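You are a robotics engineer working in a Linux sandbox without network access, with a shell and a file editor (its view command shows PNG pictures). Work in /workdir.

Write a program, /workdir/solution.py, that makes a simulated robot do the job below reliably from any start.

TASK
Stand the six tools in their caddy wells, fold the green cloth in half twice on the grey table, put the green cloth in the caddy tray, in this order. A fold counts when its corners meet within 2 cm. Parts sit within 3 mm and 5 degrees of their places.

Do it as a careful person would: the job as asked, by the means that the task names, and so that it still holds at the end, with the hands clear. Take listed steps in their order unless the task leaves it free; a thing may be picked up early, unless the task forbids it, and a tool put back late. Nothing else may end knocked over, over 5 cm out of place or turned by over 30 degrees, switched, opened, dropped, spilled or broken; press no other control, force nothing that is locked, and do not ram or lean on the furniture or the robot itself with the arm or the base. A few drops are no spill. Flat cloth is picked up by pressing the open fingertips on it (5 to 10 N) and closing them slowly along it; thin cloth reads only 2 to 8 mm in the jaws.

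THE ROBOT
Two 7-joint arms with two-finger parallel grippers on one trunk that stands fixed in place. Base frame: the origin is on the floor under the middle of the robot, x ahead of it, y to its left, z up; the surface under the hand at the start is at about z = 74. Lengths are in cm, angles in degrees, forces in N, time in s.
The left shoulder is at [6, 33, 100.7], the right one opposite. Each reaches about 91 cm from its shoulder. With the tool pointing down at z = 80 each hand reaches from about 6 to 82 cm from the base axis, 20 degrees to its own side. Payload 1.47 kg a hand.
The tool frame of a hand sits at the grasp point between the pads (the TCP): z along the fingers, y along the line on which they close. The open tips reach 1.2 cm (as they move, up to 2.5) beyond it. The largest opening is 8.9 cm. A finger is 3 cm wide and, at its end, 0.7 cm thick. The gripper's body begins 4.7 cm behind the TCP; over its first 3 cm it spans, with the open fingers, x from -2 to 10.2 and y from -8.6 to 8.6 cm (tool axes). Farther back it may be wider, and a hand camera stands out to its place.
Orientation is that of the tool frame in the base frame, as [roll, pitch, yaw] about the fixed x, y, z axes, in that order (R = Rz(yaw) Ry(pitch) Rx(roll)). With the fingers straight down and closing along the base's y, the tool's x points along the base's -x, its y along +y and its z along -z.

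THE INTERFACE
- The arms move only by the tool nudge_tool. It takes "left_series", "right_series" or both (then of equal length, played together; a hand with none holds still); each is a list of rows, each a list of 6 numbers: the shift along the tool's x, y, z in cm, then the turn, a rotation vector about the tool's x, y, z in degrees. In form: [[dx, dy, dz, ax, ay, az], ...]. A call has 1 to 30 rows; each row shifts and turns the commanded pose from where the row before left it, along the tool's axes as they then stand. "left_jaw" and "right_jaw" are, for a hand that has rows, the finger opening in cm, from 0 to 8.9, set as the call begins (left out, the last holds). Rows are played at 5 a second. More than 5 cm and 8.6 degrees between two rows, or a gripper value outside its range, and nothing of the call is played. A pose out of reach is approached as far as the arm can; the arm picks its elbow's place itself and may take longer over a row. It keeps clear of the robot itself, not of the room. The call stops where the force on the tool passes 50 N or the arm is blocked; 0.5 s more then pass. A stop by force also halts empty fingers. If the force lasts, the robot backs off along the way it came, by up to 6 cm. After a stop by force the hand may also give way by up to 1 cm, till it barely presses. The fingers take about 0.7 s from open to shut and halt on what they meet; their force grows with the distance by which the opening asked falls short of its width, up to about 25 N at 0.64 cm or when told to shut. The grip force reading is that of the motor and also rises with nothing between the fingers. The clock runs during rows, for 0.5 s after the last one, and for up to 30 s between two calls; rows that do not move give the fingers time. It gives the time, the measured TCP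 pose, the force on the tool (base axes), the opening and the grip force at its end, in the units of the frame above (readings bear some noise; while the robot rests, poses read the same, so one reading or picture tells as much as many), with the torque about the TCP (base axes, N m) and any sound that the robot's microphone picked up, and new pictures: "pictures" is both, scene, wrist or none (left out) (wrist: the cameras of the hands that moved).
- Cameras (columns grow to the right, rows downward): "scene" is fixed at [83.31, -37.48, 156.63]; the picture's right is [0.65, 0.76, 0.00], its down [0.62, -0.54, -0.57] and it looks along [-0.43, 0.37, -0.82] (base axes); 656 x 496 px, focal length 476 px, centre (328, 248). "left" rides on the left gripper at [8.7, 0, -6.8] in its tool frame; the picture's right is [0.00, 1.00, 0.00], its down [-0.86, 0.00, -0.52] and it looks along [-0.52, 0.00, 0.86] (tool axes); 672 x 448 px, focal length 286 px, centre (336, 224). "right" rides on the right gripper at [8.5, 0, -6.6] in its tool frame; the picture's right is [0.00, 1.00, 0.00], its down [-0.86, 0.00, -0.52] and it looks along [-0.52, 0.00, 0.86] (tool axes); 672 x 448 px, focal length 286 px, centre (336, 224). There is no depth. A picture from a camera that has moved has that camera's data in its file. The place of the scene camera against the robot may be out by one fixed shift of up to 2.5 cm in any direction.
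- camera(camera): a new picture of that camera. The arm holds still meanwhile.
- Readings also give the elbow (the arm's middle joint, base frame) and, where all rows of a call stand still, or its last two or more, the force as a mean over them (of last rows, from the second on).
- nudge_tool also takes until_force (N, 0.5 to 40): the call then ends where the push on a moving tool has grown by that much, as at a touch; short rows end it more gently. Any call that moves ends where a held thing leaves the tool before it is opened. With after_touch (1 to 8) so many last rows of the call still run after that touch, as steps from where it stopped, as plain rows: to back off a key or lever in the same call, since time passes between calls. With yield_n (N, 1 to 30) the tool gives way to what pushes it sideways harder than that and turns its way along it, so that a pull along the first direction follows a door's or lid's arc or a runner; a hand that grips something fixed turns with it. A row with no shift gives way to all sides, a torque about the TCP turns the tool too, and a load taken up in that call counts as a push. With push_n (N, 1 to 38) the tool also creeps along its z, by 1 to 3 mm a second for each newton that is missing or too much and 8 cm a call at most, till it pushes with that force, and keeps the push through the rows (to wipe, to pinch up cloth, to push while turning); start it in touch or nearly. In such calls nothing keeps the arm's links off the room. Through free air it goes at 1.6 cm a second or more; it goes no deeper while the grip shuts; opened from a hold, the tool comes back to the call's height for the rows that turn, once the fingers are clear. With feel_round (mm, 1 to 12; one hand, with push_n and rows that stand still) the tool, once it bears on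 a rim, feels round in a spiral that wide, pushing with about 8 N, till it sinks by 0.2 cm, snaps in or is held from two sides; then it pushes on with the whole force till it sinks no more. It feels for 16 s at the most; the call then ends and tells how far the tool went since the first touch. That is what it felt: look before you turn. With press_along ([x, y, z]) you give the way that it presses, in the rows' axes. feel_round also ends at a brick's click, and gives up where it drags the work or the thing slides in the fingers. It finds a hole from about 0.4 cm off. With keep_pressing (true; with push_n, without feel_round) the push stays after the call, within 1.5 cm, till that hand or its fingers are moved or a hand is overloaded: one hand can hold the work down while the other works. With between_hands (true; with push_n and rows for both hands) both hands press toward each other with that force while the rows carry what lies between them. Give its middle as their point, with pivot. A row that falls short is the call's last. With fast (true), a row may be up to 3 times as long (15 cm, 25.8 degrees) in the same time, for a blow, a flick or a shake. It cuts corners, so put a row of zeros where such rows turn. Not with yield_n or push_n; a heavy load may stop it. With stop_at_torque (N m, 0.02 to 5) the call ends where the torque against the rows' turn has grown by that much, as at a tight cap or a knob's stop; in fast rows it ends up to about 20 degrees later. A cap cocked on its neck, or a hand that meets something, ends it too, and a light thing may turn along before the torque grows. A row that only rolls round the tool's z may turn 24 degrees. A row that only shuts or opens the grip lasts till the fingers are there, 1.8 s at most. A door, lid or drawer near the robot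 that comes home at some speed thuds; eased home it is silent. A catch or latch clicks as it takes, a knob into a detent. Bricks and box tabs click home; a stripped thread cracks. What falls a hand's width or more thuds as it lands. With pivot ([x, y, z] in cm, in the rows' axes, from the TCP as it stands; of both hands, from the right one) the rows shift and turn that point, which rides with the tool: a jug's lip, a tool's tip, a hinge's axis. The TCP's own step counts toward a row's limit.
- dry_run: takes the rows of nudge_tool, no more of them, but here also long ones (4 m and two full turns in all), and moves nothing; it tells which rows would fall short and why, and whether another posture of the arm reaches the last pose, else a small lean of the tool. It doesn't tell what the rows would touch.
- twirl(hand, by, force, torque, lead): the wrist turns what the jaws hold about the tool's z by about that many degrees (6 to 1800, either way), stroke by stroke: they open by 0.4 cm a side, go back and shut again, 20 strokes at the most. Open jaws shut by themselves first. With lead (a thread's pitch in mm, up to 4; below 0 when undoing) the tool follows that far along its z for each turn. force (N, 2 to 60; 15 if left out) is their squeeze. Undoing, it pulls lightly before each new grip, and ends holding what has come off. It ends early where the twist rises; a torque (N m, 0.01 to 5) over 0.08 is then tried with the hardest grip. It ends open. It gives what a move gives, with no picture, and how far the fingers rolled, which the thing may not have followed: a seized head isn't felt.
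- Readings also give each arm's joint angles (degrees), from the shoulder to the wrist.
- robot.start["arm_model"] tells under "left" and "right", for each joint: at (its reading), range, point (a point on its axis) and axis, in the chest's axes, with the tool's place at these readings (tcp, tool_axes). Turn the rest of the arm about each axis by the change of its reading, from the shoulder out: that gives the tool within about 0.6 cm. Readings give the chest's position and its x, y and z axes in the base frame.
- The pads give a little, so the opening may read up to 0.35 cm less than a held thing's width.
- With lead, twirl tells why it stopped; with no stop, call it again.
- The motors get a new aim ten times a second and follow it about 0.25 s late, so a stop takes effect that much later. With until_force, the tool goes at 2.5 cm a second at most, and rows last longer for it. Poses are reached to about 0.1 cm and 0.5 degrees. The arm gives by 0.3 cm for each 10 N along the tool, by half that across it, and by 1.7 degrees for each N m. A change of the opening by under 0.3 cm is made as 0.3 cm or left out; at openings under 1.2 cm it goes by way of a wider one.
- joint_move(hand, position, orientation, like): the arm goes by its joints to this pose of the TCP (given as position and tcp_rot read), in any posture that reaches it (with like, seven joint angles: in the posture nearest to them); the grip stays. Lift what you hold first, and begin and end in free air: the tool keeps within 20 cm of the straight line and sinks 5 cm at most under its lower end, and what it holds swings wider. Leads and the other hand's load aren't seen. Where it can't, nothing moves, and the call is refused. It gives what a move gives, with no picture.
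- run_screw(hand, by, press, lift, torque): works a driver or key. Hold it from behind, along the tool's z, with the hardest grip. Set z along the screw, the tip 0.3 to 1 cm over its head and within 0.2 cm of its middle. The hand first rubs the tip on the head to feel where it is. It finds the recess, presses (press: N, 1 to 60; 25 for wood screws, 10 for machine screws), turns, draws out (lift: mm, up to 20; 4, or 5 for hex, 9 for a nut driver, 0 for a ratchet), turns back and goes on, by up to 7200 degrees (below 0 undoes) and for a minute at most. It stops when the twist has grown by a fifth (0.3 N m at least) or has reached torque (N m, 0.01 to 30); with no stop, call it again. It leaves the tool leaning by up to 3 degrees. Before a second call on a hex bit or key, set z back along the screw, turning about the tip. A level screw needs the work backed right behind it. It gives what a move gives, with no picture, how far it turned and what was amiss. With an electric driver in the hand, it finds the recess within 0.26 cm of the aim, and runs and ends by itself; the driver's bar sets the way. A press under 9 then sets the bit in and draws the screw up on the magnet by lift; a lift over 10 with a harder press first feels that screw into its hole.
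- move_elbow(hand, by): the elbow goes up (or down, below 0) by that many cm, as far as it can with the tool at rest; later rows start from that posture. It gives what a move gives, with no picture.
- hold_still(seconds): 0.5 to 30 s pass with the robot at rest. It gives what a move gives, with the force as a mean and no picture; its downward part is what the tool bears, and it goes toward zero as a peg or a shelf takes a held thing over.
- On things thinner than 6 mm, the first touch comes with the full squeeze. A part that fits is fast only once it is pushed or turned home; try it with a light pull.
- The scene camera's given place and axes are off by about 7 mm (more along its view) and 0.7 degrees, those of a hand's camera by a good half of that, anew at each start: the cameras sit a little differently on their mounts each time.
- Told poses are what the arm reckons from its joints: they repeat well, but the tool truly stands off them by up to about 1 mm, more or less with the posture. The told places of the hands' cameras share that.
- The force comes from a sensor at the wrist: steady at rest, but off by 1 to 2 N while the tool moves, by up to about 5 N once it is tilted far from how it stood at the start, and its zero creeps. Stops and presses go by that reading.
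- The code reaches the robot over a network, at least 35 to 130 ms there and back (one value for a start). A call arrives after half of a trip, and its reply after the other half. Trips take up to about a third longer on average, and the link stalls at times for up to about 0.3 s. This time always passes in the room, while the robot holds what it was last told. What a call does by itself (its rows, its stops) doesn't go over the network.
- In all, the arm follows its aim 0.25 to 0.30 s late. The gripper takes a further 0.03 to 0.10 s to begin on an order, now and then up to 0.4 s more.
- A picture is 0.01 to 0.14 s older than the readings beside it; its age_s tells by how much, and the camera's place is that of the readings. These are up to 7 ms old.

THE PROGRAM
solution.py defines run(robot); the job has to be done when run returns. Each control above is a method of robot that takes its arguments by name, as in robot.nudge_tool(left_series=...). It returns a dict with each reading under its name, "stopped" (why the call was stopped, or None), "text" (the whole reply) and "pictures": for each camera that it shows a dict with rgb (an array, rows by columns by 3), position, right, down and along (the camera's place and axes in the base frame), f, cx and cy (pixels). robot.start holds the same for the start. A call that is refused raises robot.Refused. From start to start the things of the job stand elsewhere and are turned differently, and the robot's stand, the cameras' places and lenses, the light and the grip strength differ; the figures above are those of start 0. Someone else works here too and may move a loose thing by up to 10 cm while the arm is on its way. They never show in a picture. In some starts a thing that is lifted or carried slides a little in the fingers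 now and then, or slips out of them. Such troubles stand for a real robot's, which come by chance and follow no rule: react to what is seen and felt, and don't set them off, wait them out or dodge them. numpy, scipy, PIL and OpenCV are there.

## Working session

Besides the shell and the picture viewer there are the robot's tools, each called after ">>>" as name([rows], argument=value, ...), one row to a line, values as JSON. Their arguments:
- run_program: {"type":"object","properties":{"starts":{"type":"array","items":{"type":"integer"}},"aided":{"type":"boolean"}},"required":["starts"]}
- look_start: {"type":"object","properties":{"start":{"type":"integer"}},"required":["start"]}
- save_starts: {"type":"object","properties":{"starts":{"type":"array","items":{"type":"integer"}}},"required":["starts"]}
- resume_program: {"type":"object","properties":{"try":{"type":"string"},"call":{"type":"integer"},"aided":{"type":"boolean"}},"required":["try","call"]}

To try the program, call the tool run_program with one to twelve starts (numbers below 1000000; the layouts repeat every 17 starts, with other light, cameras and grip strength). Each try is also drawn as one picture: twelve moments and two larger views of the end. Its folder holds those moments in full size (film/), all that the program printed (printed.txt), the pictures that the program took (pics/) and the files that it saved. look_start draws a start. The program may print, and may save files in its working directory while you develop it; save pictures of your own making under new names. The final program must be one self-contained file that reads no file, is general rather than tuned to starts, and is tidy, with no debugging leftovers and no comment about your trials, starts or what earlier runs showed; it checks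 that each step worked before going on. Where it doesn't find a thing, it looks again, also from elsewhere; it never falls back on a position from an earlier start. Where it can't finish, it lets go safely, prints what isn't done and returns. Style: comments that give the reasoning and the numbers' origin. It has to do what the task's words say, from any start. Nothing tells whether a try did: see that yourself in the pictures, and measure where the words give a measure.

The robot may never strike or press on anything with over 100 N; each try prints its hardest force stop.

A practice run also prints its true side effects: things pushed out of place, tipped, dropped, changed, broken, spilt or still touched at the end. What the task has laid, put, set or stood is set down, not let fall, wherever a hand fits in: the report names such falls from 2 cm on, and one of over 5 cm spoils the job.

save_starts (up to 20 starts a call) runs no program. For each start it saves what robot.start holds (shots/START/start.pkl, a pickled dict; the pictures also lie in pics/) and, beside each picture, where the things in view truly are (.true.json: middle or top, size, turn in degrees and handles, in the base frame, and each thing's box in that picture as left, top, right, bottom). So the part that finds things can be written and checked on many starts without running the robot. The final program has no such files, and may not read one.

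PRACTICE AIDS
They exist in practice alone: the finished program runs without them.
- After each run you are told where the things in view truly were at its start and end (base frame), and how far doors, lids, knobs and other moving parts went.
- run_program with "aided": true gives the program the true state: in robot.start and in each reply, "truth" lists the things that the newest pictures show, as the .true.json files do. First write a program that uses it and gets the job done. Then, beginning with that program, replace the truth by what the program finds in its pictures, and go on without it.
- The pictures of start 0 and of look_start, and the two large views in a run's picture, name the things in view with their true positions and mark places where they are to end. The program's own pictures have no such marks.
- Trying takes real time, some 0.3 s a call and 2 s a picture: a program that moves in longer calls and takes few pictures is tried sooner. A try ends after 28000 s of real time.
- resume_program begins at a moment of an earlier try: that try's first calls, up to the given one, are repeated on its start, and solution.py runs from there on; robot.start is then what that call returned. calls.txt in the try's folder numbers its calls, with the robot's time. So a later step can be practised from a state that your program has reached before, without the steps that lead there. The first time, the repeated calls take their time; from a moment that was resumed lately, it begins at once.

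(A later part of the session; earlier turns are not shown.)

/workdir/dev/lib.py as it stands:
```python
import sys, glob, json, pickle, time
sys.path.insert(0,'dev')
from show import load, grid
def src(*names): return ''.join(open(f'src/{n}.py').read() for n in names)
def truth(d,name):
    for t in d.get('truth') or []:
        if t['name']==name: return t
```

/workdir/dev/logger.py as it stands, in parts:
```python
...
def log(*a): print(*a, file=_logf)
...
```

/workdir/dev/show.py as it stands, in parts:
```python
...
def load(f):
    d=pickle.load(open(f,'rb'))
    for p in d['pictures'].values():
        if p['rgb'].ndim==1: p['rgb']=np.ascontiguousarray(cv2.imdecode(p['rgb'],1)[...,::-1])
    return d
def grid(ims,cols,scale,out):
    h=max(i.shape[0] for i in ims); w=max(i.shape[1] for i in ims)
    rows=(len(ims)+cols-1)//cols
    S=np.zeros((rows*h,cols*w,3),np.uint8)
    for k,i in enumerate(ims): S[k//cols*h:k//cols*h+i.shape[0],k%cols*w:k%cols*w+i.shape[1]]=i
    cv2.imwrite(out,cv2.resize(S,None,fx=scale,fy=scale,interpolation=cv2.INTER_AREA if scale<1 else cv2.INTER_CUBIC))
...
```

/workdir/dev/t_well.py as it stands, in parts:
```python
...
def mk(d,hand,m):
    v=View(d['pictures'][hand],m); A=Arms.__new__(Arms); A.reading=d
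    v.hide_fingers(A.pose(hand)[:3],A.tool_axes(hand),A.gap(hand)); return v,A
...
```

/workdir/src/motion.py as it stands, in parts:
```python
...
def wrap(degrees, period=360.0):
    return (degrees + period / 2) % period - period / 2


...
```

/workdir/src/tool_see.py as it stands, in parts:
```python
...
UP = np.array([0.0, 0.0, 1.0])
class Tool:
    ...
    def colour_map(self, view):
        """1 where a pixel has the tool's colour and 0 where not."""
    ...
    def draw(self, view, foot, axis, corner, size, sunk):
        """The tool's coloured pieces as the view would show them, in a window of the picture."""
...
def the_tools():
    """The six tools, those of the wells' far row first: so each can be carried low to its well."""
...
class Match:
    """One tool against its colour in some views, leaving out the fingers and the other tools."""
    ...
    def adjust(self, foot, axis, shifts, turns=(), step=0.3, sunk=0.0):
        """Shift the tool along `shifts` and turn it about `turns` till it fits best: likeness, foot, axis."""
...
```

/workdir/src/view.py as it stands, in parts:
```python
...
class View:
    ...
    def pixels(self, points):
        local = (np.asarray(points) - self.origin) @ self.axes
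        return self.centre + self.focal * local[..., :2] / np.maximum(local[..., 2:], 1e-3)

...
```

>>> run_program(starts=[2,4,6,7,9,10,11,12,13,14,15,16], aided=true)

```text
start 2: the program ran to its end; ended at 220 s after 81 calls; force stops 0; side effects: none; picture: runs/011_start2/film.png
truly, at the start (base frame, cm): putty pot middle [38.2, 14.7, 76.9], turned 87.0 degrees; lens fluid bottle middle [37.2, 7.7, 77.4], turned 87.0 degrees; air blower middle [46.9, 10.1, 79.8], turned 87.0 degrees; red lens brush middle [47.0, 3.6, 78.8], turned 87.0 degrees; screen spray middle [46.8, 16.8, 79.5], turned 87.0 degrees; swab tube middle [37.9, 2.4, 78.5], turned 87.0 degrees; green cloth middle [44.5, -22.7, 75.7], its own corners [[51.0, -13.9, 74.2], [42.4, -20.2, 74.1], [34.7, -29.7, 74.1], [54.2, -20.1, 74.1]], 25% lying open; grey table top [58.5, -42.2, 74.0], turned -90.0 degrees; caddy tray top [42.1, 9.9, 74.4], turned 87.0 degrees; cleaning caddy middle [37.1, 10.2, 75.2], turned 87.0 degrees; thumb nut middle [46.3, 39.2, 83.6], turned -90.0 degrees; scrap tray middle [48.5, 30.5, 75.2], turned -90.0 degrees; contact lid middle [46.3, 45.5, 82.2], turned -90.0 degrees; battery cell middle [46.3, 42.1, 78.1], turned -90.0 degrees; cell frame middle [46.3, 45.5, 81.0], turned -90.0 degrees
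truly, at the end (base frame, cm): putty pot middle [25.2, 17.0, 76.9], turned 86.0 degrees; lens fluid bottle middle [29.4, 4.2, 77.4], turned 42.0 degrees; air blower middle [24.8, 10.5, 79.8], turned 87.0 degrees; red lens brush middle [29.8, 10.2, 78.8], turned 86.0 degrees; screen spray middle [24.4, 4.6, 79.5], turned 86.0 degrees; swab tube middle [30.2, 16.6, 78.5], turned 83.0 degrees; green cloth middle [44.5, -22.7, 75.7], its own corners [[51.0, -13.9, 74.2], [42.4, -20.2, 74.1], [34.7, -29.7, 74.1], [54.2, -20.1, 74.1]], 25% lying open; grey table top [58.5, -42.2, 74.0], turned -90.0 degrees; caddy tray top [42.0, 9.9, 74.4], turned 86.0 degrees; thumb nut middle [46.3, 39.2, 83.6], turned -90.0 degrees; contact lid middle [46.3, 45.5, 82.2], turned -90.0 degrees; cleaning caddy middle [37.1, 10.2, 75.2], turned 86.0 degrees; powerpack base middle [46.3, 45.5, 79.0], turned -90.0 degrees; scrap tray middle [48.5, 30.5, 75.2], turned -90.0 degrees
[]

start 4: the program ran to its end; ended at 189 s after 71 calls; force stops 0; side effects: none; picture: runs/011_start4/film.png
truly, at the start (base frame, cm): putty pot middle [38.0, -3.3, 76.9], turned -171.0 degrees; lens fluid bottle middle [45.0, -2.7, 77.4], turned -171.0 degrees; air blower middle [40.5, 6.2, 79.8], turned -171.0 degrees; red lens brush middle [46.9, 7.7, 78.8], turned -171.0 degrees; screen spray middle [34.0, 4.7, 79.5], turned -171.0 degrees; swab tube middle [50.1, -0.9, 78.5], turned -171.0 degrees; green cloth middle [44.2, -34.0, 75.8], its own corners [[51.1, -27.5, 74.1], [42.3, -30.9, 74.1], [36.5, -44.6, 74.1], [52.9, -31.3, 74.1]], 21% lying open; grey table top [63.5, -52.2, 74.0], turned -90.0 degrees; caddy tray top [41.8, 1.6, 74.4], turned -171.0 degrees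; cleaning caddy middle [42.6, -3.4, 75.2], turned -171.0 degrees; thumb nut middle [51.3, 29.2, 83.6], turned -90.0 degrees; scrap tray middle [53.5, 20.5, 75.2], turned -90.0 degrees; battery cell middle [51.3, 32.1, 78.1], turned -90.0 degrees; contact lid middle [51.3, 35.5, 82.2], turned -90.0 degrees; cell frame middle [51.3, 35.5, 81.0], turned -90.0 degrees; scorched cell middle [51.3, 34.4, 78.1], turned -90.0 degrees
truly, at the end (base frame, cm): putty pot middle [38.5, -16.3, 76.9], turned -171.0 degrees; lens fluid bottle middle [45.1, -6.0, 76.1], turned -168.0 degrees; air blower middle [44.7, -15.4, 79.8], turned -171.0 degrees; red lens brush middle [43.9, -10.4, 78.8], turned -171.0 degrees; screen spray middle [50.6, -14.4, 79.5], turned -170.0 degrees; swab tube middle [37.6, -11.4, 78.5], turned -171.0 degrees; green cloth middle [44.2, -34.0, 75.8], its own corners [[51.1, -27.5, 74.1], [42.3, -30.9, 74.1], [36.5, -44.6, 74.1], [52.9, -31.3, 74.1]], 21% lying open; grey table top [63.5, -52.2, 74.0], turned -90.0 degrees; caddy tray top [41.6, 1.6, 74.4], turned -171.0 degrees; cleaning caddy middle [42.4, -3.4, 75.2], turned -171.0 degrees; thumb nut middle [51.3, 41.8, 83.6], turned -90.0 degrees; thumb nut middle [51.3, 29.2, 83.6], turned -90.0 degrees; contact lid middle [51.3, 35.5, 82.2], turned -90.0 degrees; scrap tray middle [53.5, 20.5, 75.2], turned -90.0 degrees; cell frame middle [51.3, 35.5, 81.0], turned -90.0 degrees; new cell middle [51.3, 50.5, 77.7], turned -90.0 degrees
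['lens fluid bottle']

start 6: the program ran to its end; ended at 266 s after 102 calls; force stops 0; side effects: none; picture: runs/011_start6/film.png
truly, at the start (base frame, cm): putty pot middle [44.4, 12.8, 76.9], turned 122.0 degrees; lens fluid bottle middle [47.6, 6.6, 77.4], turned 122.0 degrees; air blower middle [54.1, 14.2, 79.8], turned 122.0 degrees; red lens brush middle [58.0, 8.9, 78.8], turned 122.0 degrees; screen spray middle [50.2, 19.6, 79.5], turned 122.0 degrees; swab tube middle [51.3, 2.6, 78.5], turned 122.0 degrees; green cloth middle [44.3, -29.9, 75.6], its own corners [[51.2, -20.2, 74.1], [43.2, -25.9, 74.1], [33.8, -39.2, 74.1], [49.8, -34.7, 74.1]], 24% lying open; grey table top [63.5, -42.2, 74.0], turned -90.0 degrees; caddy tray top [50.3, 11.2, 74.4], turned 122.0 degrees; cleaning caddy middle [46.1, 8.6, 75.2], turned 122.0 degrees; thumb nut middle [51.3, 39.2, 83.6], turned -90.0 degrees; scrap tray middle [53.5, 30.5, 75.2], turned -90.0 degrees; battery cell middle [51.3, 42.1, 78.1], turned -90.0 degrees; contact lid middle [51.3, 45.5, 82.2], turned -90.0 degrees; cell frame middle [51.3, 45.5, 81.0], turned -90.0 degrees; scorched cell middle [51.3, 44.4, 78.1], turned -90.0 degrees
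truly, at the end (base frame, cm): putty pot middle [32.6, 7.2, 76.9], turned 122.0 degrees; lens fluid bottle middle [43.4, -0.7, 77.4], turned 122.0 degrees; air blower middle [35.9, 1.8, 79.8], turned 122.0 degrees; red lens brush middle [40.2, 4.4, 78.8], turned 122.0 degrees; screen spray middle [39.2, -3.3, 79.5], turned 122.0 degrees; swab tube middle [36.9, 9.8, 78.5], turned 122.0 degrees; green cloth middle [44.3, -29.9, 75.6], its own corners [[51.2, -20.2, 74.1], [43.2, -25.9, 74.1], [33.8, -39.2, 74.1], [49.8, -34.7, 74.1]], 24% lying open; grey table top [63.5, -42.2, 74.0], turned -90.0 degrees; caddy tray top [50.3, 11.2, 74.4], turned 122.0 degrees; cleaning caddy middle [46.1, 8.6, 75.2], turned 122.0 degrees; scrap tray middle [53.5, 30.5, 75.2], turned -90.0 degrees; thumb nut middle [51.3, 39.2, 83.6], turned -90.0 degrees
setback the screen spray isn't where it was 28
setback the screen spray isn't where it was 35
setback the screen spray isn't where it was 42
[]

start 7: the program ran to its end; ended at 225 s after 83 calls; force stops 0; side effects: none; picture: runs/011_start7/film.png
truly, at the start (base frame, cm): putty pot middle [45.5, 17.9, 76.9], turned 88.0 degrees; lens fluid bottle middle [44.7, 10.9, 77.4], turned 88.0 degrees; air blower middle [54.3, 13.5, 79.8], turned 88.0 degrees; red lens brush middle [54.6, 7.0, 78.8], turned 88.0 degrees; screen spray middle [54.1, 20.2, 79.5], turned 88.0 degrees; swab tube middle [45.5, 5.5, 78.5], turned 88.0 degrees; green cloth middle [40.6, -21.8, 76.0], its own corners [[46.8, -15.1, 74.5], [37.4, -18.1, 74.1], [34.9, -33.4, 74.1], [48.5, -22.4, 74.1]], 22% lying open; grey table top [58.5, -32.2, 74.0], turned -90.0 degrees; caddy tray top [49.5, 13.2, 74.4], turned 88.0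 degrees; cleaning caddy middle [44.5, 13.4, 75.2], turned 88.0 degrees; scrap tray middle [48.5, 40.5, 75.2], turned -90.0 degrees; thumb nut middle [46.3, 49.2, 83.6], turned -90.0 degrees; battery cell middle [46.3, 52.1, 78.1], turned -90.0 degrees; contact lid middle [46.3, 55.5, 82.2], turned -90.0 degrees; cell frame middle [46.3, 55.5, 81.0], turned -90.0 degrees
truly, at the end (base frame, cm): putty pot middle [32.4, 20.0, 76.9], turned 87.0 degrees; lens fluid bottle middle [37.0, 7.4, 77.4], turned 43.0 degrees; air blower middle [32.2, 13.5, 79.8], turned 87.0 degrees; red lens brush middle [37.2, 13.4, 78.8], turned 88.0 degrees; screen spray middle [32.1, 7.6, 79.5], turned 88.0 degrees; swab tube middle [37.4, 19.8, 78.5], turned 87.0 degrees; green cloth middle [40.6, -21.8, 76.0], its own corners [[46.8, -15.1, 74.5], [37.4, -18.1, 74.1], [34.9, -33.4, 74.1], [48.5, -22.4, 74.1]], 22% lying open; grey table top [58.5, -32.2, 74.0], turned -90.0 degrees; caddy tray top [49.4, 13.3, 74.4], turned 88.0 degrees; cleaning caddy middle [44.5, 13.5, 75.2], turned 88.0 degrees; scrap tray middle [48.5, 40.5, 75.2], turned -90.0 degrees
[]

start 9: the program ran to its end; ended at 216 s after 81 calls; force stops 0; side effects: none; picture: runs/011_start9/film.png
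truly, at the start (base frame, cm): putty pot middle [38.2, 2.9, 76.9], turned 152.0 degrees; lens fluid bottle middle [44.2, -0.8, 77.4], turned 152.0 degrees; air blower middle [46.0, 9.0, 79.8], turned 152.0 degrees; red lens brush middle [52.0, 6.5, 78.8], turned 152.0 degrees; screen spray middle [39.8, 11.7, 79.5], turned 152.0 degrees; swab tube middle [49.4, -2.3, 78.5], turned 152.0 degrees; green cloth middle [42.0, -30.6, 75.6], its own corners [[47.5, -22.4, 74.1], [38.0, -27.1, 74.1], [32.3, -38.1, 74.1], [48.2, -32.2, 74.5]], 23% lying open; grey table top [58.5, -47.2, 74.0], turned -90.0 degrees; caddy tray top [44.2, 4.6, 74.4], turned 152.0 degrees; cleaning caddy middle [41.9, 0.1, 75.2], turned 152.0 degrees; thumb nut middle [46.3, 34.2, 83.6], turned -90.0 degrees; scrap tray middle [48.5, 25.5, 75.2], turned -90.0 degrees; battery cell middle [46.3, 37.1, 78.1], turned -90.0 degrees; contact lid middle [46.3, 40.5, 82.2], turned -90.0 degrees; cell frame middle [46.3, 40.5, 81.0], turned -90.0 degrees; powerpack base middle [46.3, 40.5, 79.0], turned -90.0 degrees
truly, at the end (base frame, cm): putty pot middle [31.0, -7.9, 76.9], turned 152.0 degrees; lens fluid bottle middle [44.3, -9.3, 77.4], turned -170.0 degrees; air blower middle [36.6, -10.9, 79.8], turned 138.0 degrees; red lens brush middle [39.0, -6.4, 78.8], turned 152.0 degrees; screen spray middle [41.9, -13.6, 79.5], turned 153.0 degrees; swab tube middle [33.3, -3.6, 78.5], turned 153.0 degrees; green cloth middle [42.0, -30.6, 75.6], its own corners [[47.5, -22.4, 74.1], [38.0, -27.1, 74.1], [32.3, -38.1, 74.1], [48.2, -32.2, 74.5]], 23% lying open; caddy tray top [44.2, 4.5, 74.4], turned 153.0 degrees; cleaning caddy middle [41.9, 0.1, 75.2], turned 153.0 degrees; scrap tray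 middle [48.5, 25.5, 75.2], turned -90.0 degrees; thumb nut middle [46.3, 34.2, 83.6], turned -90.0 degrees
[]

start 10: the program ran to its end; ended at 214 s after 82 calls; force stops 0; side effects: none; picture: runs/011_start10/film.png
truly, at the start (base frame, cm): putty pot middle [42.8, 1.6, 76.9], turned -78.0 degrees; lens fluid bottle middle [41.8, 8.6, 77.4], turned -78.0 degrees; air blower middle [33.2, 3.6, 79.8], turned -78.0 degrees; red lens brush middle [31.3, 9.8, 78.8], turned -78.0 degrees; screen spray middle [35.1, -2.8, 79.5], turned -78.0 degrees; swab tube middle [39.7, 13.5, 78.5], turned -78.0 degrees; green cloth middle [41.6, -29.6, 75.9], its own corners [[47.8, -20.5, 74.1], [38.5, -25.6, 74.1], [31.4, -38.1, 74.1], [44.3, -30.0, 74.2]], 21% lying open; grey table top [58.5, -42.2, 74.0], turned -90.0 degrees; caddy tray top [37.8, 5.1, 74.4], turned -78.0 degrees; cleaning caddy middle [42.7, 6.2, 75.2], turned -78.0 degrees; thumb nut middle [46.3, 39.2, 83.6], turned -90.0 degrees; scrap tray middle [48.5, 30.5, 75.2], turned -90.0 degrees; orange t-shirt middle [83.7, -42.9, 78.4], its own corners (two of the hem, then the upper outer ends) [[74.3, -43.7, 74.3], [84.7, -41.1, 74.2], [75.6, -55.8, 75.2], [76.8, -37.0, 74.1]], the middle of its top edge [94.7, -46.1, 74.5], 12% lying open
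truly, at the end (base frame, cm): putty pot middle [55.8, 2.9, 76.9], turned -77.0 degrees; lens fluid bottle middle [48.3, 13.9, 77.4], turned -122.0 degrees; air blower middle [54.3, 9.1, 79.8], turned -78.0 degrees; red lens brush middle [49.5, 8.0, 78.8], turned -78.0 degrees; screen spray middle [53.1, 14.9, 79.5], turned -78.0 degrees; swab tube middle [51.0, 1.8, 78.5], turned -78.0 degrees; green cloth middle [41.6, -29.6, 75.9], its own corners [[47.8, -20.5, 74.1], [38.5, -25.6, 74.1], [31.4, -38.1, 74.1], [44.3, -30.0, 74.2]], 21% lying open; grey table top [58.5, -42.2, 74.0], turned -90.0 degrees; caddy tray top [37.7, 5.0, 74.4], turned -78.0 degrees; cleaning caddy middle [42.6, 6.1, 75.2], turned -78.0 degrees; thumb nut middle [46.3, 39.2, 83.6], turned -90.0 degrees; scrap tray middle [48.5, 30.5, 75.2], turned -90.0 degrees; battery cell middle [46.3, 42.1, 78.1], turned -90.0 degrees; contact lid middle [46.3, 45.5, 82.2], turned -90.0 degrees; cell frame middle [46.3, 45.5, 81.0], turned -90.0 degrees; scorched cell middle [46.3, 44.4, 78.1], turned -90.0 degrees
[]

start 11: the program ran to its end; ended at 217 s after 82 calls; force stops 0; side effects: none; picture: runs/011_start11/film.png
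truly, at the start (base frame, cm): putty pot middle [41.2, 14.5, 76.9], turned 105.0 degrees; lens fluid bottle middle [42.5, 7.6, 77.4], turned 105.0 degrees; air blower middle [50.9, 12.9, 79.8], turned 105.0 degrees; red lens brush middle [53.0, 6.8, 78.8], turned 105.0 degrees; screen spray middle [48.7, 19.3, 79.5], turned 105.0 degrees; swab tube middle [44.8, 2.7, 78.5], turned 105.0 degrees; green cloth middle [42.4, -24.7, 75.7], its own corners [[51.2, -17.4, 74.2], [42.1, -21.3, 74.1], [31.2, -32.2, 74.1], [48.6, -29.1, 74.1]], 20% lying open; grey table top [58.5, -42.2, 74.0], turned -90.0 degrees; caddy tray top [46.4, 11.2, 74.4], turned 105.0 degrees; cleaning caddy middle [41.6, 10.0, 75.2], turned 105.0 degrees; thumb nut middle [46.3, 39.2, 83.6], turned -90.0 degrees; scrap tray middle [48.5, 30.5, 75.2], turned -90.0 degrees; contact lid middle [46.3, 45.5, 82.2], turned -90.0 degrees; battery cell middle [46.3, 42.1, 78.1], turned -90.0 degrees; cell frame middle [46.3, 45.5, 81.0], turned -90.0 degrees; scorched cell middle [46.3, 44.4, 78.1], turned -90.0 degrees
truly, at the end (base frame, cm): putty pot middle [28.2, 12.8, 76.9], turned 104.0 degrees; lens fluid bottle middle [36.2, 1.9, 77.4], turned 143.0 degrees; air blower middle [29.8, 6.6, 79.8], turned 104.0 degrees; red lens brush middle [34.7, 7.7, 78.8], turned 105.0 degrees; screen spray middle [31.3, 0.8, 79.5], turned 105.0 degrees; swab tube middle [33.0, 13.9, 78.5], turned 105.0 degrees; green cloth middle [42.4, -24.7, 75.7], its own corners [[51.2, -17.4, 74.2], [42.1, -21.3, 74.1], [31.2, -32.2, 74.1], [48.6, -29.1, 74.1]], 20% lying open; grey table top [58.5, -42.2, 74.0], turned -90.0 degrees; caddy tray top [46.4, 11.2, 74.4], turned 105.0 degrees; cleaning caddy middle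 [41.5, 10.0, 75.2], turned 105.0 degrees; scrap tray middle [48.5, 30.5, 75.2], turned -90.0 degrees
[]

start 12: the program ran to its end; ended at 205 s after 80 calls; force stops 0; side effects: none; picture: runs/011_start12/film.png
truly, at the start (base frame, cm): putty pot middle [45.7, 4.8, 76.9], turned 11.0 degrees; lens fluid bottle middle [38.8, 3.9, 77.4], turned 11.0 degrees; air blower middle [43.6, -4.8, 79.8], turned 11.0 degrees; red lens brush middle [37.3, -6.6, 78.8], turned 11.0 degrees; screen spray middle [50.0, -3.0, 79.5], turned 11.0 degrees; swab tube middle [33.8, 1.9, 78.5], turned 11.0 degrees; green cloth middle [50.1, -30.1, 75.6], its own corners [[53.5, -19.9, 74.1], [48.6, -26.8, 74.1], [41.5, -42.5, 74.1], [57.3, -30.8, 74.1]], 21% lying open; grey table top [63.5, -42.2, 74.0], turned -90.0 degrees; caddy tray top [42.1, -0.2, 74.4], turned 11.0 degrees; cleaning caddy middle [41.1, 4.7, 75.2], turned 11.0 degrees; scrap tray middle [53.5, 30.5, 75.2], turned -90.0 degrees; thumb nut middle [51.3, 39.2, 83.6], turned -90.0 degrees; battery cell middle [51.3, 42.1, 78.1], turned -90.0 degrees; contact lid middle [51.3, 45.5, 82.2], turned -90.0 degrees; cell frame middle [51.3, 45.5, 81.0], turned -90.0 degrees
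truly, at the end (base frame, cm): putty pot middle [44.6, 17.8, 76.9], turned 12.0 degrees; lens fluid bottle middle [33.5, 10.5, 77.4], turned -34.0 degrees; air blower middle [38.4, 16.5, 79.8], turned 14.0 degrees; red lens brush middle [39.4, 11.7, 78.8], turned 11.0 degrees; screen spray middle [32.5, 15.3, 79.5], turned 11.0 degrees; swab tube middle [45.6, 12.9, 78.5], turned 8.0 degrees; green cloth middle [50.1, -30.1, 75.6], its own corners [[53.5, -19.9, 74.1], [48.6, -26.8, 74.1], [41.5, -42.5, 74.1], [57.3, -30.8, 74.1]], 21% lying open; grey table top [63.5, -42.2, 74.0], turned -90.0 degrees; caddy tray top [42.1, -0.2, 74.4], turned 11.0 degrees; cleaning caddy middle [41.1, 4.7, 75.2], turned 11.0 degrees
[]

start 13: the program ran to its end; ended at 213 s after 82 calls; force stops 0; side effects: none; picture: runs/011_start13/film.png
truly, at the start (base frame, cm): putty pot middle [37.7, 6.9, 76.9], turned 159.0 degrees; lens fluid bottle middle [44.1, 3.9, 77.4], turned 159.0 degrees; air blower middle [44.8, 13.8, 79.8], turned 159.0 degrees; red lens brush middle [51.0, 11.9, 78.8], turned 159.0 degrees; screen spray middle [38.3, 15.8, 79.5], turned 159.0 degrees; swab tube middle [49.4, 2.9, 78.5], turned 159.0 degrees; green cloth middle [34.7, -22.5, 75.9], its own corners [[43.0, -15.4, 74.5], [32.5, -19.7, 74.1], [26.1, -32.0, 74.1], [43.0, -21.2, 74.1]], 23% lying open; grey table top [58.5, -42.2, 74.0], turned -90.0 degrees; caddy tray top [43.5, 9.2, 74.4], turned 159.0 degrees; cleaning caddy middle [41.6, 4.5, 75.2], turned 159.0 degrees; thumb nut middle [46.3, 39.2, 83.6], turned -90.0 degrees; scrap tray middle [48.5, 30.5, 75.2], turned -90.0 degrees; contact lid middle [46.3, 45.5, 82.2], turned -90.0 degrees; cell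 frame middle [46.3, 45.5, 81.0], turned -90.0 degrees; powerpack base middle [46.3, 45.5, 79.0], turned -90.0 degrees
truly, at the end (base frame, cm): putty pot middle [31.7, -4.7, 76.9], turned 159.0 degrees; lens fluid bottle middle [45.0, -4.4, 77.4], turned -163.0 degrees; air blower middle [37.6, -6.9, 79.8], turned 136.0 degrees; red lens brush middle [39.4, -2.3, 78.8], turned 159.0 degrees; screen spray middle [43.1, -9.1, 79.5], turned 159.0 degrees; swab tube middle [33.5, 0.0, 78.5], turned 159.0 degrees; green cloth middle [34.7, -22.5, 75.9], its own corners [[43.0, -15.4, 74.5], [32.5, -19.7, 74.1], [26.1, -32.0, 74.1], [43.0, -21.2, 74.1]], 23% lying open; grey table top [58.5, -42.2, 74.0], turned -90.0 degrees; caddy tray top [43.5, 9.2, 74.4], turned 159.0 degrees; cleaning caddy middle [41.7, 4.5, 75.2], turned 159.0 degrees
[]

start 14: the program ran to its end; ended at 222 s after 82 calls; force stops 0; side effects: none; picture: runs/011_start14/film.png
truly, at the start (base frame, cm): putty pot middle [39.5, 12.1, 76.9], turned -164.0 degrees; lens fluid bottle middle [46.3, 13.6, 77.4], turned -164.0 degrees; air blower middle [40.8, 21.9, 79.8], turned -164.0 degrees; red lens brush middle [46.9, 24.2, 78.8], turned -164.0 degrees; screen spray middle [34.5, 19.5, 79.5], turned -164.0 degrees; swab tube middle [51.1, 16.0, 78.5], turned -164.0 degrees; green cloth middle [43.7, -20.4, 75.6], its own corners [[49.2, -10.2, 74.1], [41.9, -16.1, 74.1], [33.0, -29.9, 74.1], [48.7, -23.2, 74.4]], 26% lying open; grey table top [63.5, -37.2, 74.0], turned -90.0 degrees; caddy tray top [42.6, 17.4, 74.4], turned -164.0 degrees; thumb nut middle [51.3, 44.2, 83.6], turned -90.0 degrees; cleaning caddy middle [44.0, 12.6, 75.2], turned -164.0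 degrees; scrap tray middle [53.5, 35.5, 75.2], turned -90.0 degrees; contact lid middle [51.3, 50.5, 82.2], turned -90.0 degrees; battery cell middle [51.3, 47.1, 78.1], turned -90.0 degrees; cell frame middle [51.3, 50.5, 81.0], turned -90.0 degrees; scorched cell middle [51.3, 49.4, 78.1], turned -90.0 degrees
truly, at the end (base frame, cm): putty pot middle [41.7, -0.8, 76.9], turned -164.0 degrees; lens fluid bottle middle [52.2, 7.5, 77.4], turned -125.0 degrees; air blower middle [47.9, 1.0, 79.8], turned -163.0 degrees; red lens brush middle [46.5, 5.8, 78.8], turned -164.0 degrees; screen spray middle [53.7, 2.7, 79.5], turned -164.0 degrees; swab tube middle [40.3, 4.1, 78.5], turned -163.0 degrees; green cloth middle [43.7, -20.4, 75.6], its own corners [[49.2, -10.2, 74.1], [41.9, -16.1, 74.1], [33.0, -29.9, 74.1], [48.7, -23.2, 74.4]], 26% lying open; grey table top [63.5, -37.2, 74.0], turned -90.0 degrees; caddy tray top [42.6, 17.4, 74.4], turned -164.0 degrees; cleaning caddy middle [44.0, 12.6, 75.2], turned -164.0 degrees; scrap tray middle [53.5, 35.5, 75.2], turned -90.0 degrees; thumb nut middle [51.3, 44.2, 83.6], turned -90.0 degrees
[]

start 15: the program ran to its end; ended at 223 s after 83 calls; force stops 0; side effects: none; picture: runs/011_start15/film.png
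truly, at the start (base frame, cm): putty pot middle [38.6, 13.5, 76.9], turned -125.0 degrees; lens fluid bottle middle [43.1, 18.9, 77.4], turned -125.0 degrees; air blower middle [33.5, 21.9, 79.8], turned -125.0 degrees; red lens brush middle [36.9, 27.5, 78.8], turned -125.0 degrees; screen spray middle [30.1, 16.1, 79.5], turned -125.0 degrees; swab tube middle [45.3, 23.8, 78.5], turned -125.0 degrees; green cloth middle [43.9, -19.5, 75.5], its own corners [[51.0, -10.1, 74.1], [42.5, -16.4, 74.1], [33.3, -31.0, 74.1], [53.4, -23.3, 74.1]], 27% lying open; grey table top [58.5, -32.2, 74.0], turned -90.0 degrees; caddy tray top [37.8, 19.5, 74.4], turned -125.0 degrees; thumb nut middle [46.3, 49.2, 83.6], turned -90.0 degrees; cleaning caddy middle [41.9, 16.7, 75.2], turned -125.0 degrees; scrap tray middle [48.5, 40.5, 75.2], turned -90.0 degrees; battery cell middle [46.3, 52.1, 78.1], turned -90.0 degrees; contact lid middle [46.3, 55.5, 82.2], turned -90.0 degrees; cell frame middle [46.3, 55.5, 81.0], turned -90.0 degrees; powerpack base middle [46.3, 55.5, 79.0], turned -90.0 degrees
truly, at the end (base frame, cm): putty pot middle [48.4, 4.9, 76.9], turned -125.0 degrees; lens fluid bottle middle [51.3, 17.8, 77.4], turned -95.0 degrees; air blower middle [52.1, 10.0, 79.8], turned -124.0 degrees; red lens brush middle [47.9, 12.9, 78.8], turned -125.0 degrees; screen spray middle [55.5, 15.0, 79.5], turned -125.0 degrees; swab tube middle [44.3, 7.7, 78.5], turned -125.0 degrees; green cloth middle [43.9, -19.5, 75.5], its own corners [[51.0, -10.1, 74.1], [42.5, -16.4, 74.1], [33.3, -31.0, 74.1], [53.4, -23.3, 74.1]], 27% lying open; grey table top [58.5, -32.2, 74.0], turned -90.0 degrees; caddy tray top [37.8, 19.6, 74.4], turned -125.0 degrees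; cleaning caddy middle [41.9, 16.7, 75.2], turned -125.0 degrees; scrap tray middle [48.5, 40.5, 75.2], turned -90.0 degrees
[]

start 16: the program ran to its end; ended at 216 s after 81 calls; force stops 0; side effects: none; picture: runs/011_start16/film.png
truly, at the start (base frame, cm): putty pot middle [42.4, 9.6, 76.9], turned -129.0 degrees; lens fluid bottle middle [47.1, 14.7, 77.4], turned -129.0 degrees; air blower middle [37.8, 18.3, 79.8], turned -129.0 degrees; red lens brush middle [41.5, 23.7, 78.8], turned -129.0 degrees; screen spray middle [34.0, 12.8, 79.5], turned -129.0 degrees; swab tube middle [49.6, 19.5, 78.5], turned -129.0 degrees; green cloth middle [47.5, -25.3, 75.9], its own corners [[53.0, -15.9, 74.1], [44.0, -21.2, 74.1], [37.8, -35.0, 74.1], [50.9, -25.6, 74.1]], 20% lying open; grey table top [63.5, -37.2, 74.0], turned -90.0 degrees; caddy tray top [41.9, 15.7, 74.4], turned -129.0 degrees; cleaning caddy middle [45.8, 12.6, 75.2], turned -129.0 degrees; thumb nut middle [51.3, 44.2, 83.6], turned -90.0 degrees; scrap tray middle [53.5, 35.5, 75.2], turned -90.0 degrees; battery cell middle [51.3, 47.1, 78.1], turned -90.0 degrees; contact lid middle [51.3, 50.5, 82.2], turned -90.0 degrees; cell frame middle [51.3, 50.5, 81.0], turned -90.0 degrees; scorched cell middle [51.3, 49.4, 78.1], turned -90.0 degrees
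truly, at the end (base frame, cm): putty pot middle [51.5, 0.3, 76.9], turned -128.0 degrees; lens fluid bottle middle [55.2, 13.1, 77.4], turned -106.0 degrees; air blower middle [55.5, 5.4, 79.8], turned -129.0 degrees; red lens brush middle [51.7, 8.4, 78.8], turned -121.0 degrees; screen spray middle [59.2, 10.1, 79.5], turned -121.0 degrees; swab tube middle [47.6, 3.4, 78.5], turned -128.0 degrees; green cloth middle [47.5, -25.3, 75.9], its own corners [[53.0, -15.9, 74.1], [44.0, -21.2, 74.1], [37.8, -35.0, 74.1], [50.9, -25.6, 74.1]], 20% lying open; caddy tray top [41.8, 15.7, 74.4], turned -128.0 degrees; cleaning caddy middle [45.7, 12.6, 75.2], turned -128.0 degrees; scrap tray middle [53.5, 35.5, 75.2], turned -90.0 degrees; thumb nut middle [51.3, 44.2, 83.6], turned -90.0 degrees
[]
```

```bash
cd /workdir; F='s/\(\.[0-9][0-9]\)[0-9]*/\1/g'; for d in runs/011_*; do echo -n "${d:9}: "; grep "depth" $d/log.txt | awk '{printf "%.1f ",$2}'; echo; done; grep -A40 "== lens" runs/011_start4/log.txt | grep -v "cloth\|locate [pars]" | cut -c1-200 | sed "$F" | head -24; grep "pick\|SETB" runs/011_start6/log.txt | sed "$F" | sed -n 3,8p;  grep -h "in hand" runs/011_*/log.txt | sed "$F" | awk 'NR%2==0' | tr -d '[],' | awk '{print $3, $6, "true slide", $10-$14}' | awk '{printf "%s/%s/%.2f  ",$1,$2,$5} NR%6==0{print ""}' | head -14
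```

```text
start10: 0.0 0.0 -0.1 -0.1 0.0 0.0 1.7 -0.1 1.7 -0.0 -0.0 -0.0 
start11: 0.1 0.1 0.0 0.0 -0.0 -0.0 -0.1 -0.1 0.2 0.2 -0.2 -0.2 
start12: 0.1 0.1 -0.0 -0.0 0.3 0.3 -0.1 -0.1 -0.3 -0.3 0.1 0.1 
start13: 1.8 0.0 0.0 0.0 -0.1 -0.1 0.0 0.0 -0.3 -0.3 1.6 -0.1 
start14: -0.0 -0.0 -0.1 -0.1 -0.1 -0.1 1.9 0.1 0.1 0.1 -0.1 -0.1 
start15: 0.0 0.0 -0.1 -0.1 -0.0 -0.0 -0.0 -0.0 1.6 -0.1 -0.1 -0.1 
start16: -0.1 -0.1 0.0 0.0 -0.1 -0.1 -0.0 -0.0 0.2 0.2 0.0 0.0 
start2: -0.0 -0.0 -0.0 -0.0 -0.0 -0.0 -0.0 -0.0 -0.0 -0.0 -0.7 -0.7 
start4: 0.1 0.1 -0.1 -0.1 -0.1 -0.1 1.5 0.2 -0.1 -0.1 
start6: 0.1 0.1 0.0 0.0 -0.0 -0.0 0.0 0.0 1.8 0.0 0.0 0.0 
start7: 1.8 0.0 0.0 0.0 -0.0 -0.0 0.1 0.1 0.1 0.1 -0.0 -0.0 
start9: 1.8 0.0 -0.0 -0.0 -0.0 -0.0 -0.0 -0.0 0.4 0.4 0.0 0.0 
  pick 88.0 0.71 [50.32 19.65 74.4 ] [ 0.11 -0.11  0.  ] T [50.2, 19.6, 79.5] 0
  pick 78.80 0.53 [50.37 19.68 74.4 ] [0.05 0.03 0.  ] T [50.2, 19.6, 79.5] 0
SETBACK the screen spray isn't where it was
  pick 88.0 0.71 [50.32 19.62 74.4 ] [ 0.04 -0.14  0.  ] T [50.2, 19.6, 79.5] 0
  pick 78.80 0.53 [50.37 19.66 74.4 ] [0.05 0.04 0.  ] T [50.2, 19.6, 79.5] 0
SETBACK the screen spray isn't where it was
0.97/0.04/0.43  0.91/0.05/-0.64  0.94/0.08/-1.17  0.63/-0.01/-0.39  0.83/0.07/-1.06  0.93/-0.02/0.42  
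0.98/0./0.51  0.87/0.02/-0.69  0.95/0.53/-0.84  0.80/0.11/-0.35  0.83/-0.09/-0.98  0.73/0.21/0.44  
0.98/-0.05/0.42  0.70/0.05/-0.72  0.94/0.07/-1.25  0.61/0.13/-0.26  0.89/0.4/-0.94  0.94/0.19/0.77  
0.97/-0.03/0.39  0.89/-0.03/-0.69  0.95/0.1/-1.33  0.69/0.13/-0.15  0.82/0.38/-1.01  0.92/0.08/0.46  
0.97/0.03/0.36  0.78/0.15/-0.76  0.92/0.14/-1.28  0.66/-0.04/-0.36  0.82/-0.03/-1.03  0.77/0.1/0.46  
0.98/-0.02/0.39  0.85/0.11/-0.73  0.92/0.36/-0.95  0.69/0./-0.38  0.84/0.13/-1.01  0.72/0.07/0.48  
0.98/0.04/0.42  0.91/0.06/-0.63  0.94/0.14/-1.22  0.62/0.09/-0.31  0.82/-0.14/-1.05  0.73/-0.03/0.48  
0.98/-0.03/0.33  0.78/0.04/-0.66  0.94/0.13/-1.18  0.70/0.01/-0.41  0.84/0.11/-0.99  0.57/3.03/0.48  
0.97/-0.05/0.42  0.83/0.07/-0.75  0.94/0.04/-1.40  0.83/-0.23/-1.15  0.92/0.05/0.54  0.87/-0.04/0.37  
0.94/0.11/-1.23  0.76/0.07/-0.27  0.83/-0./-0.98  0.90/0.02/0.59  0.82/0.04/-0.63  0.97/0.05/0.49  
0.81/0.09/-0.61  0.94/0.12/-1.14  0.71/-0.02/-0.27  0.85/0./-0.92  0.77/-0.01/0.41  0.97/0.05/0.51  
0.80/0.07/-0.71  0.93/0.06/-1.20  0.64/0.05/-0.35  0.80/-0.35/-0.99  0.90/0.06/0.56  
```

```bash
cd /workdir; F='s/\(\.[0-9][0-9]\)[0-9]*/\1/g'; grep -v "cloth" runs/011_start4/log.txt | grep "lens fl\|==\|yaws\|#3[3-9]\|#4[0-3]" | cut -c1-170 | sed "$F" | head -34; python3 dev/show.py 3 0.8 '011_start4:33-38,42' '011_start6:27-28'
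```

```text
  locate lens fluid bottle 0.0 None T [45.0, -2.7, 77.4] 0
  search lens fluid bottle 0.39 [22.81  9.1  74.  ] [0. 0. 1.]
== putty pot
yaws 172.5 172.5 1.15 1.15
  locate lens fluid bottle 0.36 [22.81  9.25 74.  ] T [45.0, -2.7, 77.4] 0
  search lens fluid bottle 0.46 [24.37 12.91 76.2 ] [-0.35 -0.88 -0.33]
== screen spray
yaws -30.0 -30.0 1.13 1.13
  #33 nudge w144 t105.4 until_force=3 TOUCH | r [50.63, -14.32, 78.78, -29.7, -0.17, 0.1] 17 F[0.2, 0.3, 0.4] g2.96 26.8 j7 -130.7
  #34 nudge w146 t106.4 right_jaw=4.96  | r [50.63, -14.32, 78.77, -29.7, -0.17, 0.1] 1 F[0.0, 0.1, 0.0] g4.96 0.0 j7 -130.7
  #35 nudge w147 t108.2   | r [50.7, -14.32, 88.05, -29.7, -0.04, 0.14] 6 F[0.2, 0.0, -0.1] g4.96 0.0 j7 -128.8
  #36 nudge w150 t110.1 right_jaw=8.9  | r [36.58, -9.64, 99.99, -21.2, -0.29, -0.21] 7 F[0.1, 0.0, -0.1] g8.84 0.0 j7 -121.3
  #37 nudge w153 t112.1 right_jaw=8.9  | r [42.38, 5.47, 100.1, -20.8, -0.19, 0.07] 7 F[0.0, 0.0, -0.1] g8.84 0.1 j7 -112.1
  locate lens fluid bottle 0.0 None T [45.0, -2.7, 77.4] 0
  search lens fluid bottle 0.51 [51.93 36.32 75.44] [ 0.3   0.91 -0.28]
== air blower
yaws -30.0 -30.0 1.19 1.05
  #38 nudge w157 t115.0 right_jaw=8.9  | r [44.71, -15.41, 87.93, -29.9, 0.14, 0.04] 9 F[-0.1, 0.3, -0.2] g8.84 0.0 j7 -125.3
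  #39 nudge w160 t117.3 right_jaw=5.6  | r [40.28, 6.38, 88.05, -29.9, 0.09, -0.05] 8 F[-0.2, 0.3, 0.0] g5.56 0.0 j7 -100.2
  #40 nudge w165 t122.0 until_force=4  | r [40.28, 6.3, 78.42, -29.9, 0.09, -0.05] 8 F[0.0, 0.1, -0.2] g5.56 0.0 j7 -99.2
  #41 nudge w168 t123.2 right_jaw=2.5  | r [40.27, 6.33, 78.45, -29.9, -0.25, 0.37] 1 F[-0.1, 0.5, 0.3] g3.4 21.5 j7 -99.9
  #42 nudge w175 t126.8   | r [44.59, -15.35, 82.1, -30.4, -0.01, -0.22] 15 F[-0.1, 0.2, -0.5] g3.4 21.9 j7 -124.9
  #43 nudge w176 t127.8   | r [44.75, -15.29, 81.05, -29.9, 0.04, -0.14] 2 F[0.0, 0.0, -0.3] g3.4 21.6 j7 -125.5
  locate lens fluid bottle 0.0 None T [45.0, -2.7, 77.4] 0
  search lens fluid bottle 0.50 [52.37 32.58 74.77] [1.   0.05 0.05]
== red lens brush
yaws -67.5 -67.5 1.17 1.17
  locate lens fluid bottle 0.0 None T [45.1, -6.0, 76.1] 71
  search lens fluid bottle 0.69 [44.43 -2.99 75.33] [ 0.14 -0.91  0.39]
== swab tube
yaws -82.5 -82.5 1.19 0.77
  locate lens fluid bottle 0.0 None T [45.1, -6.0, 76.1] 71
  search lens fluid bottle 0.69 [44.4  -3.02 75.32] [ 0.12 -0.91  0.39]
6
```

View /workdir/viz/a.png

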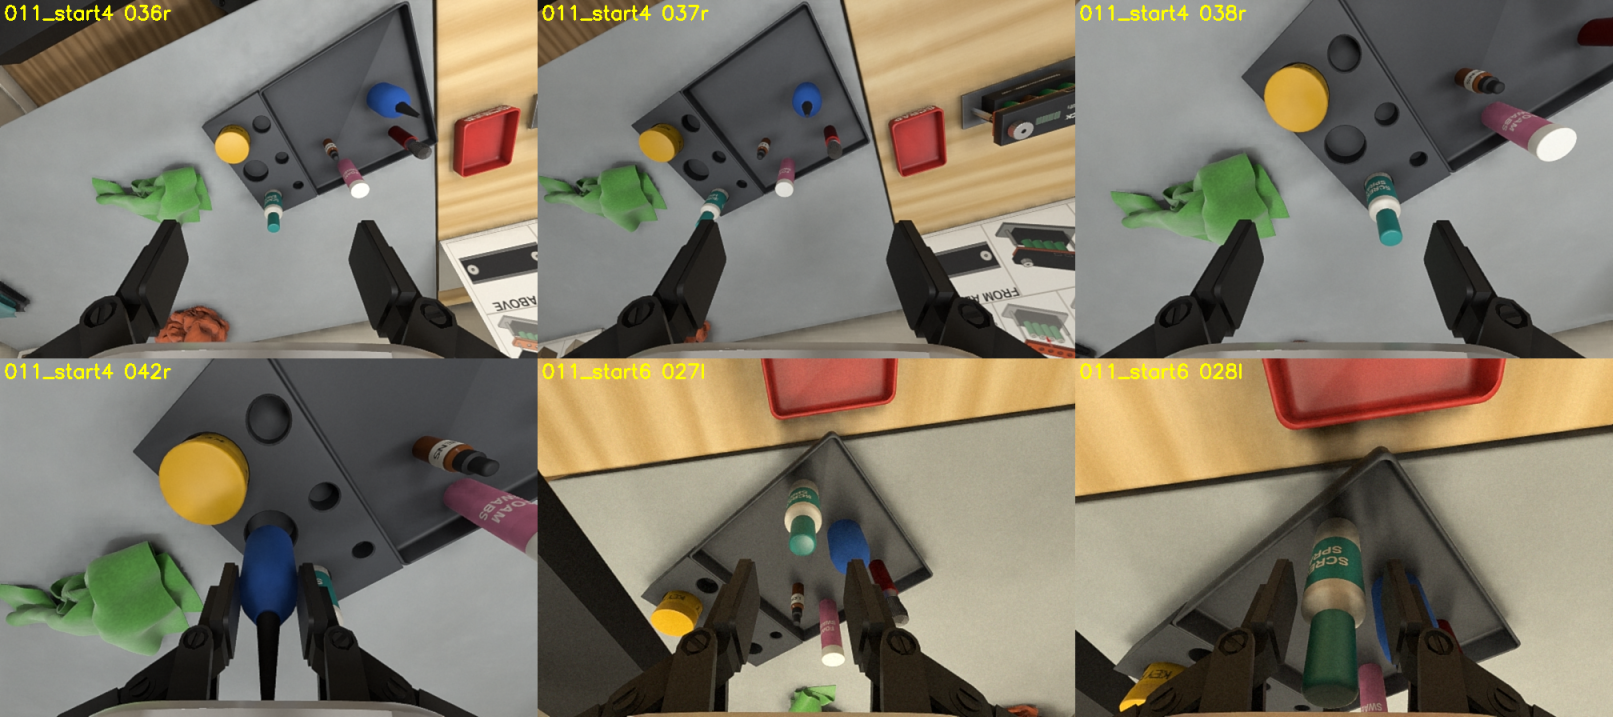

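```bash
cd /workdir; cat > dev/t_hue.py <<'EOF'
from t_well import *
def picks(pattern):
    for r in sorted(glob.glob(pattern)):
        mount={}; n=0
        for l in open(r+'/log.txt'):
            nums=lambda s:np.array([float(x) for x in re.findall(r'-?\d+\.?\d*',s)])
            if l.startswith('calibrated'): mount[l.split()[1]]=nums(l.split('[')[2].split(']')[0])
            if l.startswith('  #'): n=int(l.split()[0][1:])
            if l.startswith('=='): name=l[3:].strip()
            if l.startswith(('  pick','  in hand')): yield r,n,name,mount,('hover' if 'pick 88' in l else 'low' if 'pick' in l else 'hand')
if __name__=='__main__':
  S={}; L={}; crops=[]
  for r,n,name,mount,kind in picks('runs/0[01][19]_*'):
    d=load(f'{r}/r{n:03d}.pkl'); hand=list(d['pictures'])[0]; v,A=mk(d,hand,mount[hand])
    tool=[x for x in the_tools() if x.name==name][0]; tt=truth(d,name)
    if tt['tilt']>3: continue
    foot=np.r_[tt['centre'][:2],tt['foot_top_z'][0]]
    s,f,_=Match(tool,[v]).adjust(foot,UP,np.eye(3)[:2])
    m=(cv2.erode(tool.draw(v,f,UP,np.zeros(2),v.size,0)*v.clear,np.ones((3,3)))>0.99)
    if m.sum()<20: continue
    hsv=cv2.cvtColor(v.rgb.astype(np.float32),cv2.COLOR_RGB2HSV)[m]
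    S.setdefault((name,kind),[]).append(np.r_[np.percentile(wrap(hsv[:,0]-tool.hue),[15,50,85]),np.percentile(hsv[:,1]*hsv[:,2]/(hsv[:,2]+.05),[15,50,90])/tool.vivid,s])
    if s<tool.usual-0.17:
        c=v.pixels(f+2*UP).astype(int); sl=np.s_[max(c[1]-80,0):c[1]+140,c[0]-60:c[0]+60]
        crops.append(np.hstack([np.clip(v.rgb*200,0,255)[sl][...,::-1],np.dstack([tool.colour_map(v)*255,tool.draw(v,f,UP,np.zeros(2),v.size,0)*255,v.clear*60])[sl]]).astype(np.uint8))
  for k in sorted(S): a=np.array(S[k]); print(k[0][:9],k[1],len(a),'min',a.min(0),'max',a.max(0))
  grid(crops[:18],6,1,'viz/a.png')
EOF
cd dev; sed -i "s#open(f'src#open(f'/workdir/src#" lib.py; cd ..; python3 dev/t_hue.py
```

```text
air blowe hand 32 min [-2.   -1.15  0.02  0.82  0.99  1.04  0.93] max [-0.32  0.78  3.42  1.02  1.11  1.17  0.96]
air blowe hover 19 min [-1.28 -0.4   0.44  0.95  1.05  1.1   0.93] max [0.34 0.87 2.03 1.07 1.12 1.16 0.96]
air blowe low 18 min [-2.24 -0.86  0.32  0.87  0.98  1.06  0.92] max [-0.36  0.44  2.32  1.05  1.11  1.17  0.98]
lens flui hand 30 min [-20.27  -4.45   1.08   0.04   0.88   1.54   0.52] max [ 3.31  5.75 20.11  1.4   1.69  1.8   0.84]
lens flui hover 15 min [-5.64  0.38  3.32  0.95  1.17  1.38  0.75] max [2.44 3.75 5.65 1.28 1.4  1.52 0.82]
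lens flui low 15 min [-14.42  -4.95   2.28   0.17   0.53   1.54   0.46] max [ 3.65  6.68 22.03  1.43  1.69  1.81  0.79]
putty pot hand 32 min [-4.79 -1.93 -0.66  0.97  1.23  1.38  0.83] max [-0.62  0.92  2.33  1.37  1.46  1.57  0.99]
putty pot hover 16 min [-1.94 -0.69  0.29  0.84  0.97  1.23  0.97] max [0.01 1.04 3.46 1.12 1.23 1.35 0.98]
putty pot low 16 min [-4.24 -1.09  0.61  1.    1.32  1.42  0.81] max [-0.41  0.87  2.11  1.36  1.46  1.56  0.98]
red lens  hand 32 min [-4.44  0.    2.59  0.29  1.35  1.51  0.76] max [0.93 2.82 6.93 1.01 1.48 1.67 0.9 ]
red lens  hover 16 min [-5.51 -1.85  1.44  0.87  1.03  1.35  0.88] max [0.99 2.9  5.22 1.13 1.32 1.55 0.91]
red lens  low 16 min [-3.95  0.18  2.76  0.33  1.36  1.5   0.71] max [1.18 3.14 9.41 0.97 1.46 1.7  0.84]
screen sp hand 32 min [-66.6  -20.13  -8.01   0.28   0.9    1.31   0.62] max [-8.78 -2.96  1.12  1.03  1.33  1.54  0.93]
screen sp hover 19 min [-24.25  -9.87  -1.4    0.45   0.86   1.13   0.72] max [-3.36  0.5   2.45  1.01  1.3   1.41  0.92]
screen sp low 19 min [-64.21 -28.35  -9.93   0.29   0.79   1.24   0.46] max [-10.    -3.08   1.42   1.03   1.29   1.55   0.93]
swab tube hand 32 min [-2.86 -1.56  1.04  1.    1.11  1.15  0.49] max [ 8.82 12.57 15.31  1.11  1.19  1.26  0.95]
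swab tube hover 16 min [-2.88 -1.58  1.66  0.81  1.05  1.13  0.82] max [ 6.6   8.59 11.14  0.95  1.12  1.2   0.9 ]
swab tube low 16 min [-0.59  0.62  2.74  0.97  1.1   1.16  0.75] max [ 8.51  9.74 14.43  1.1   1.15  1.23  0.93]
```

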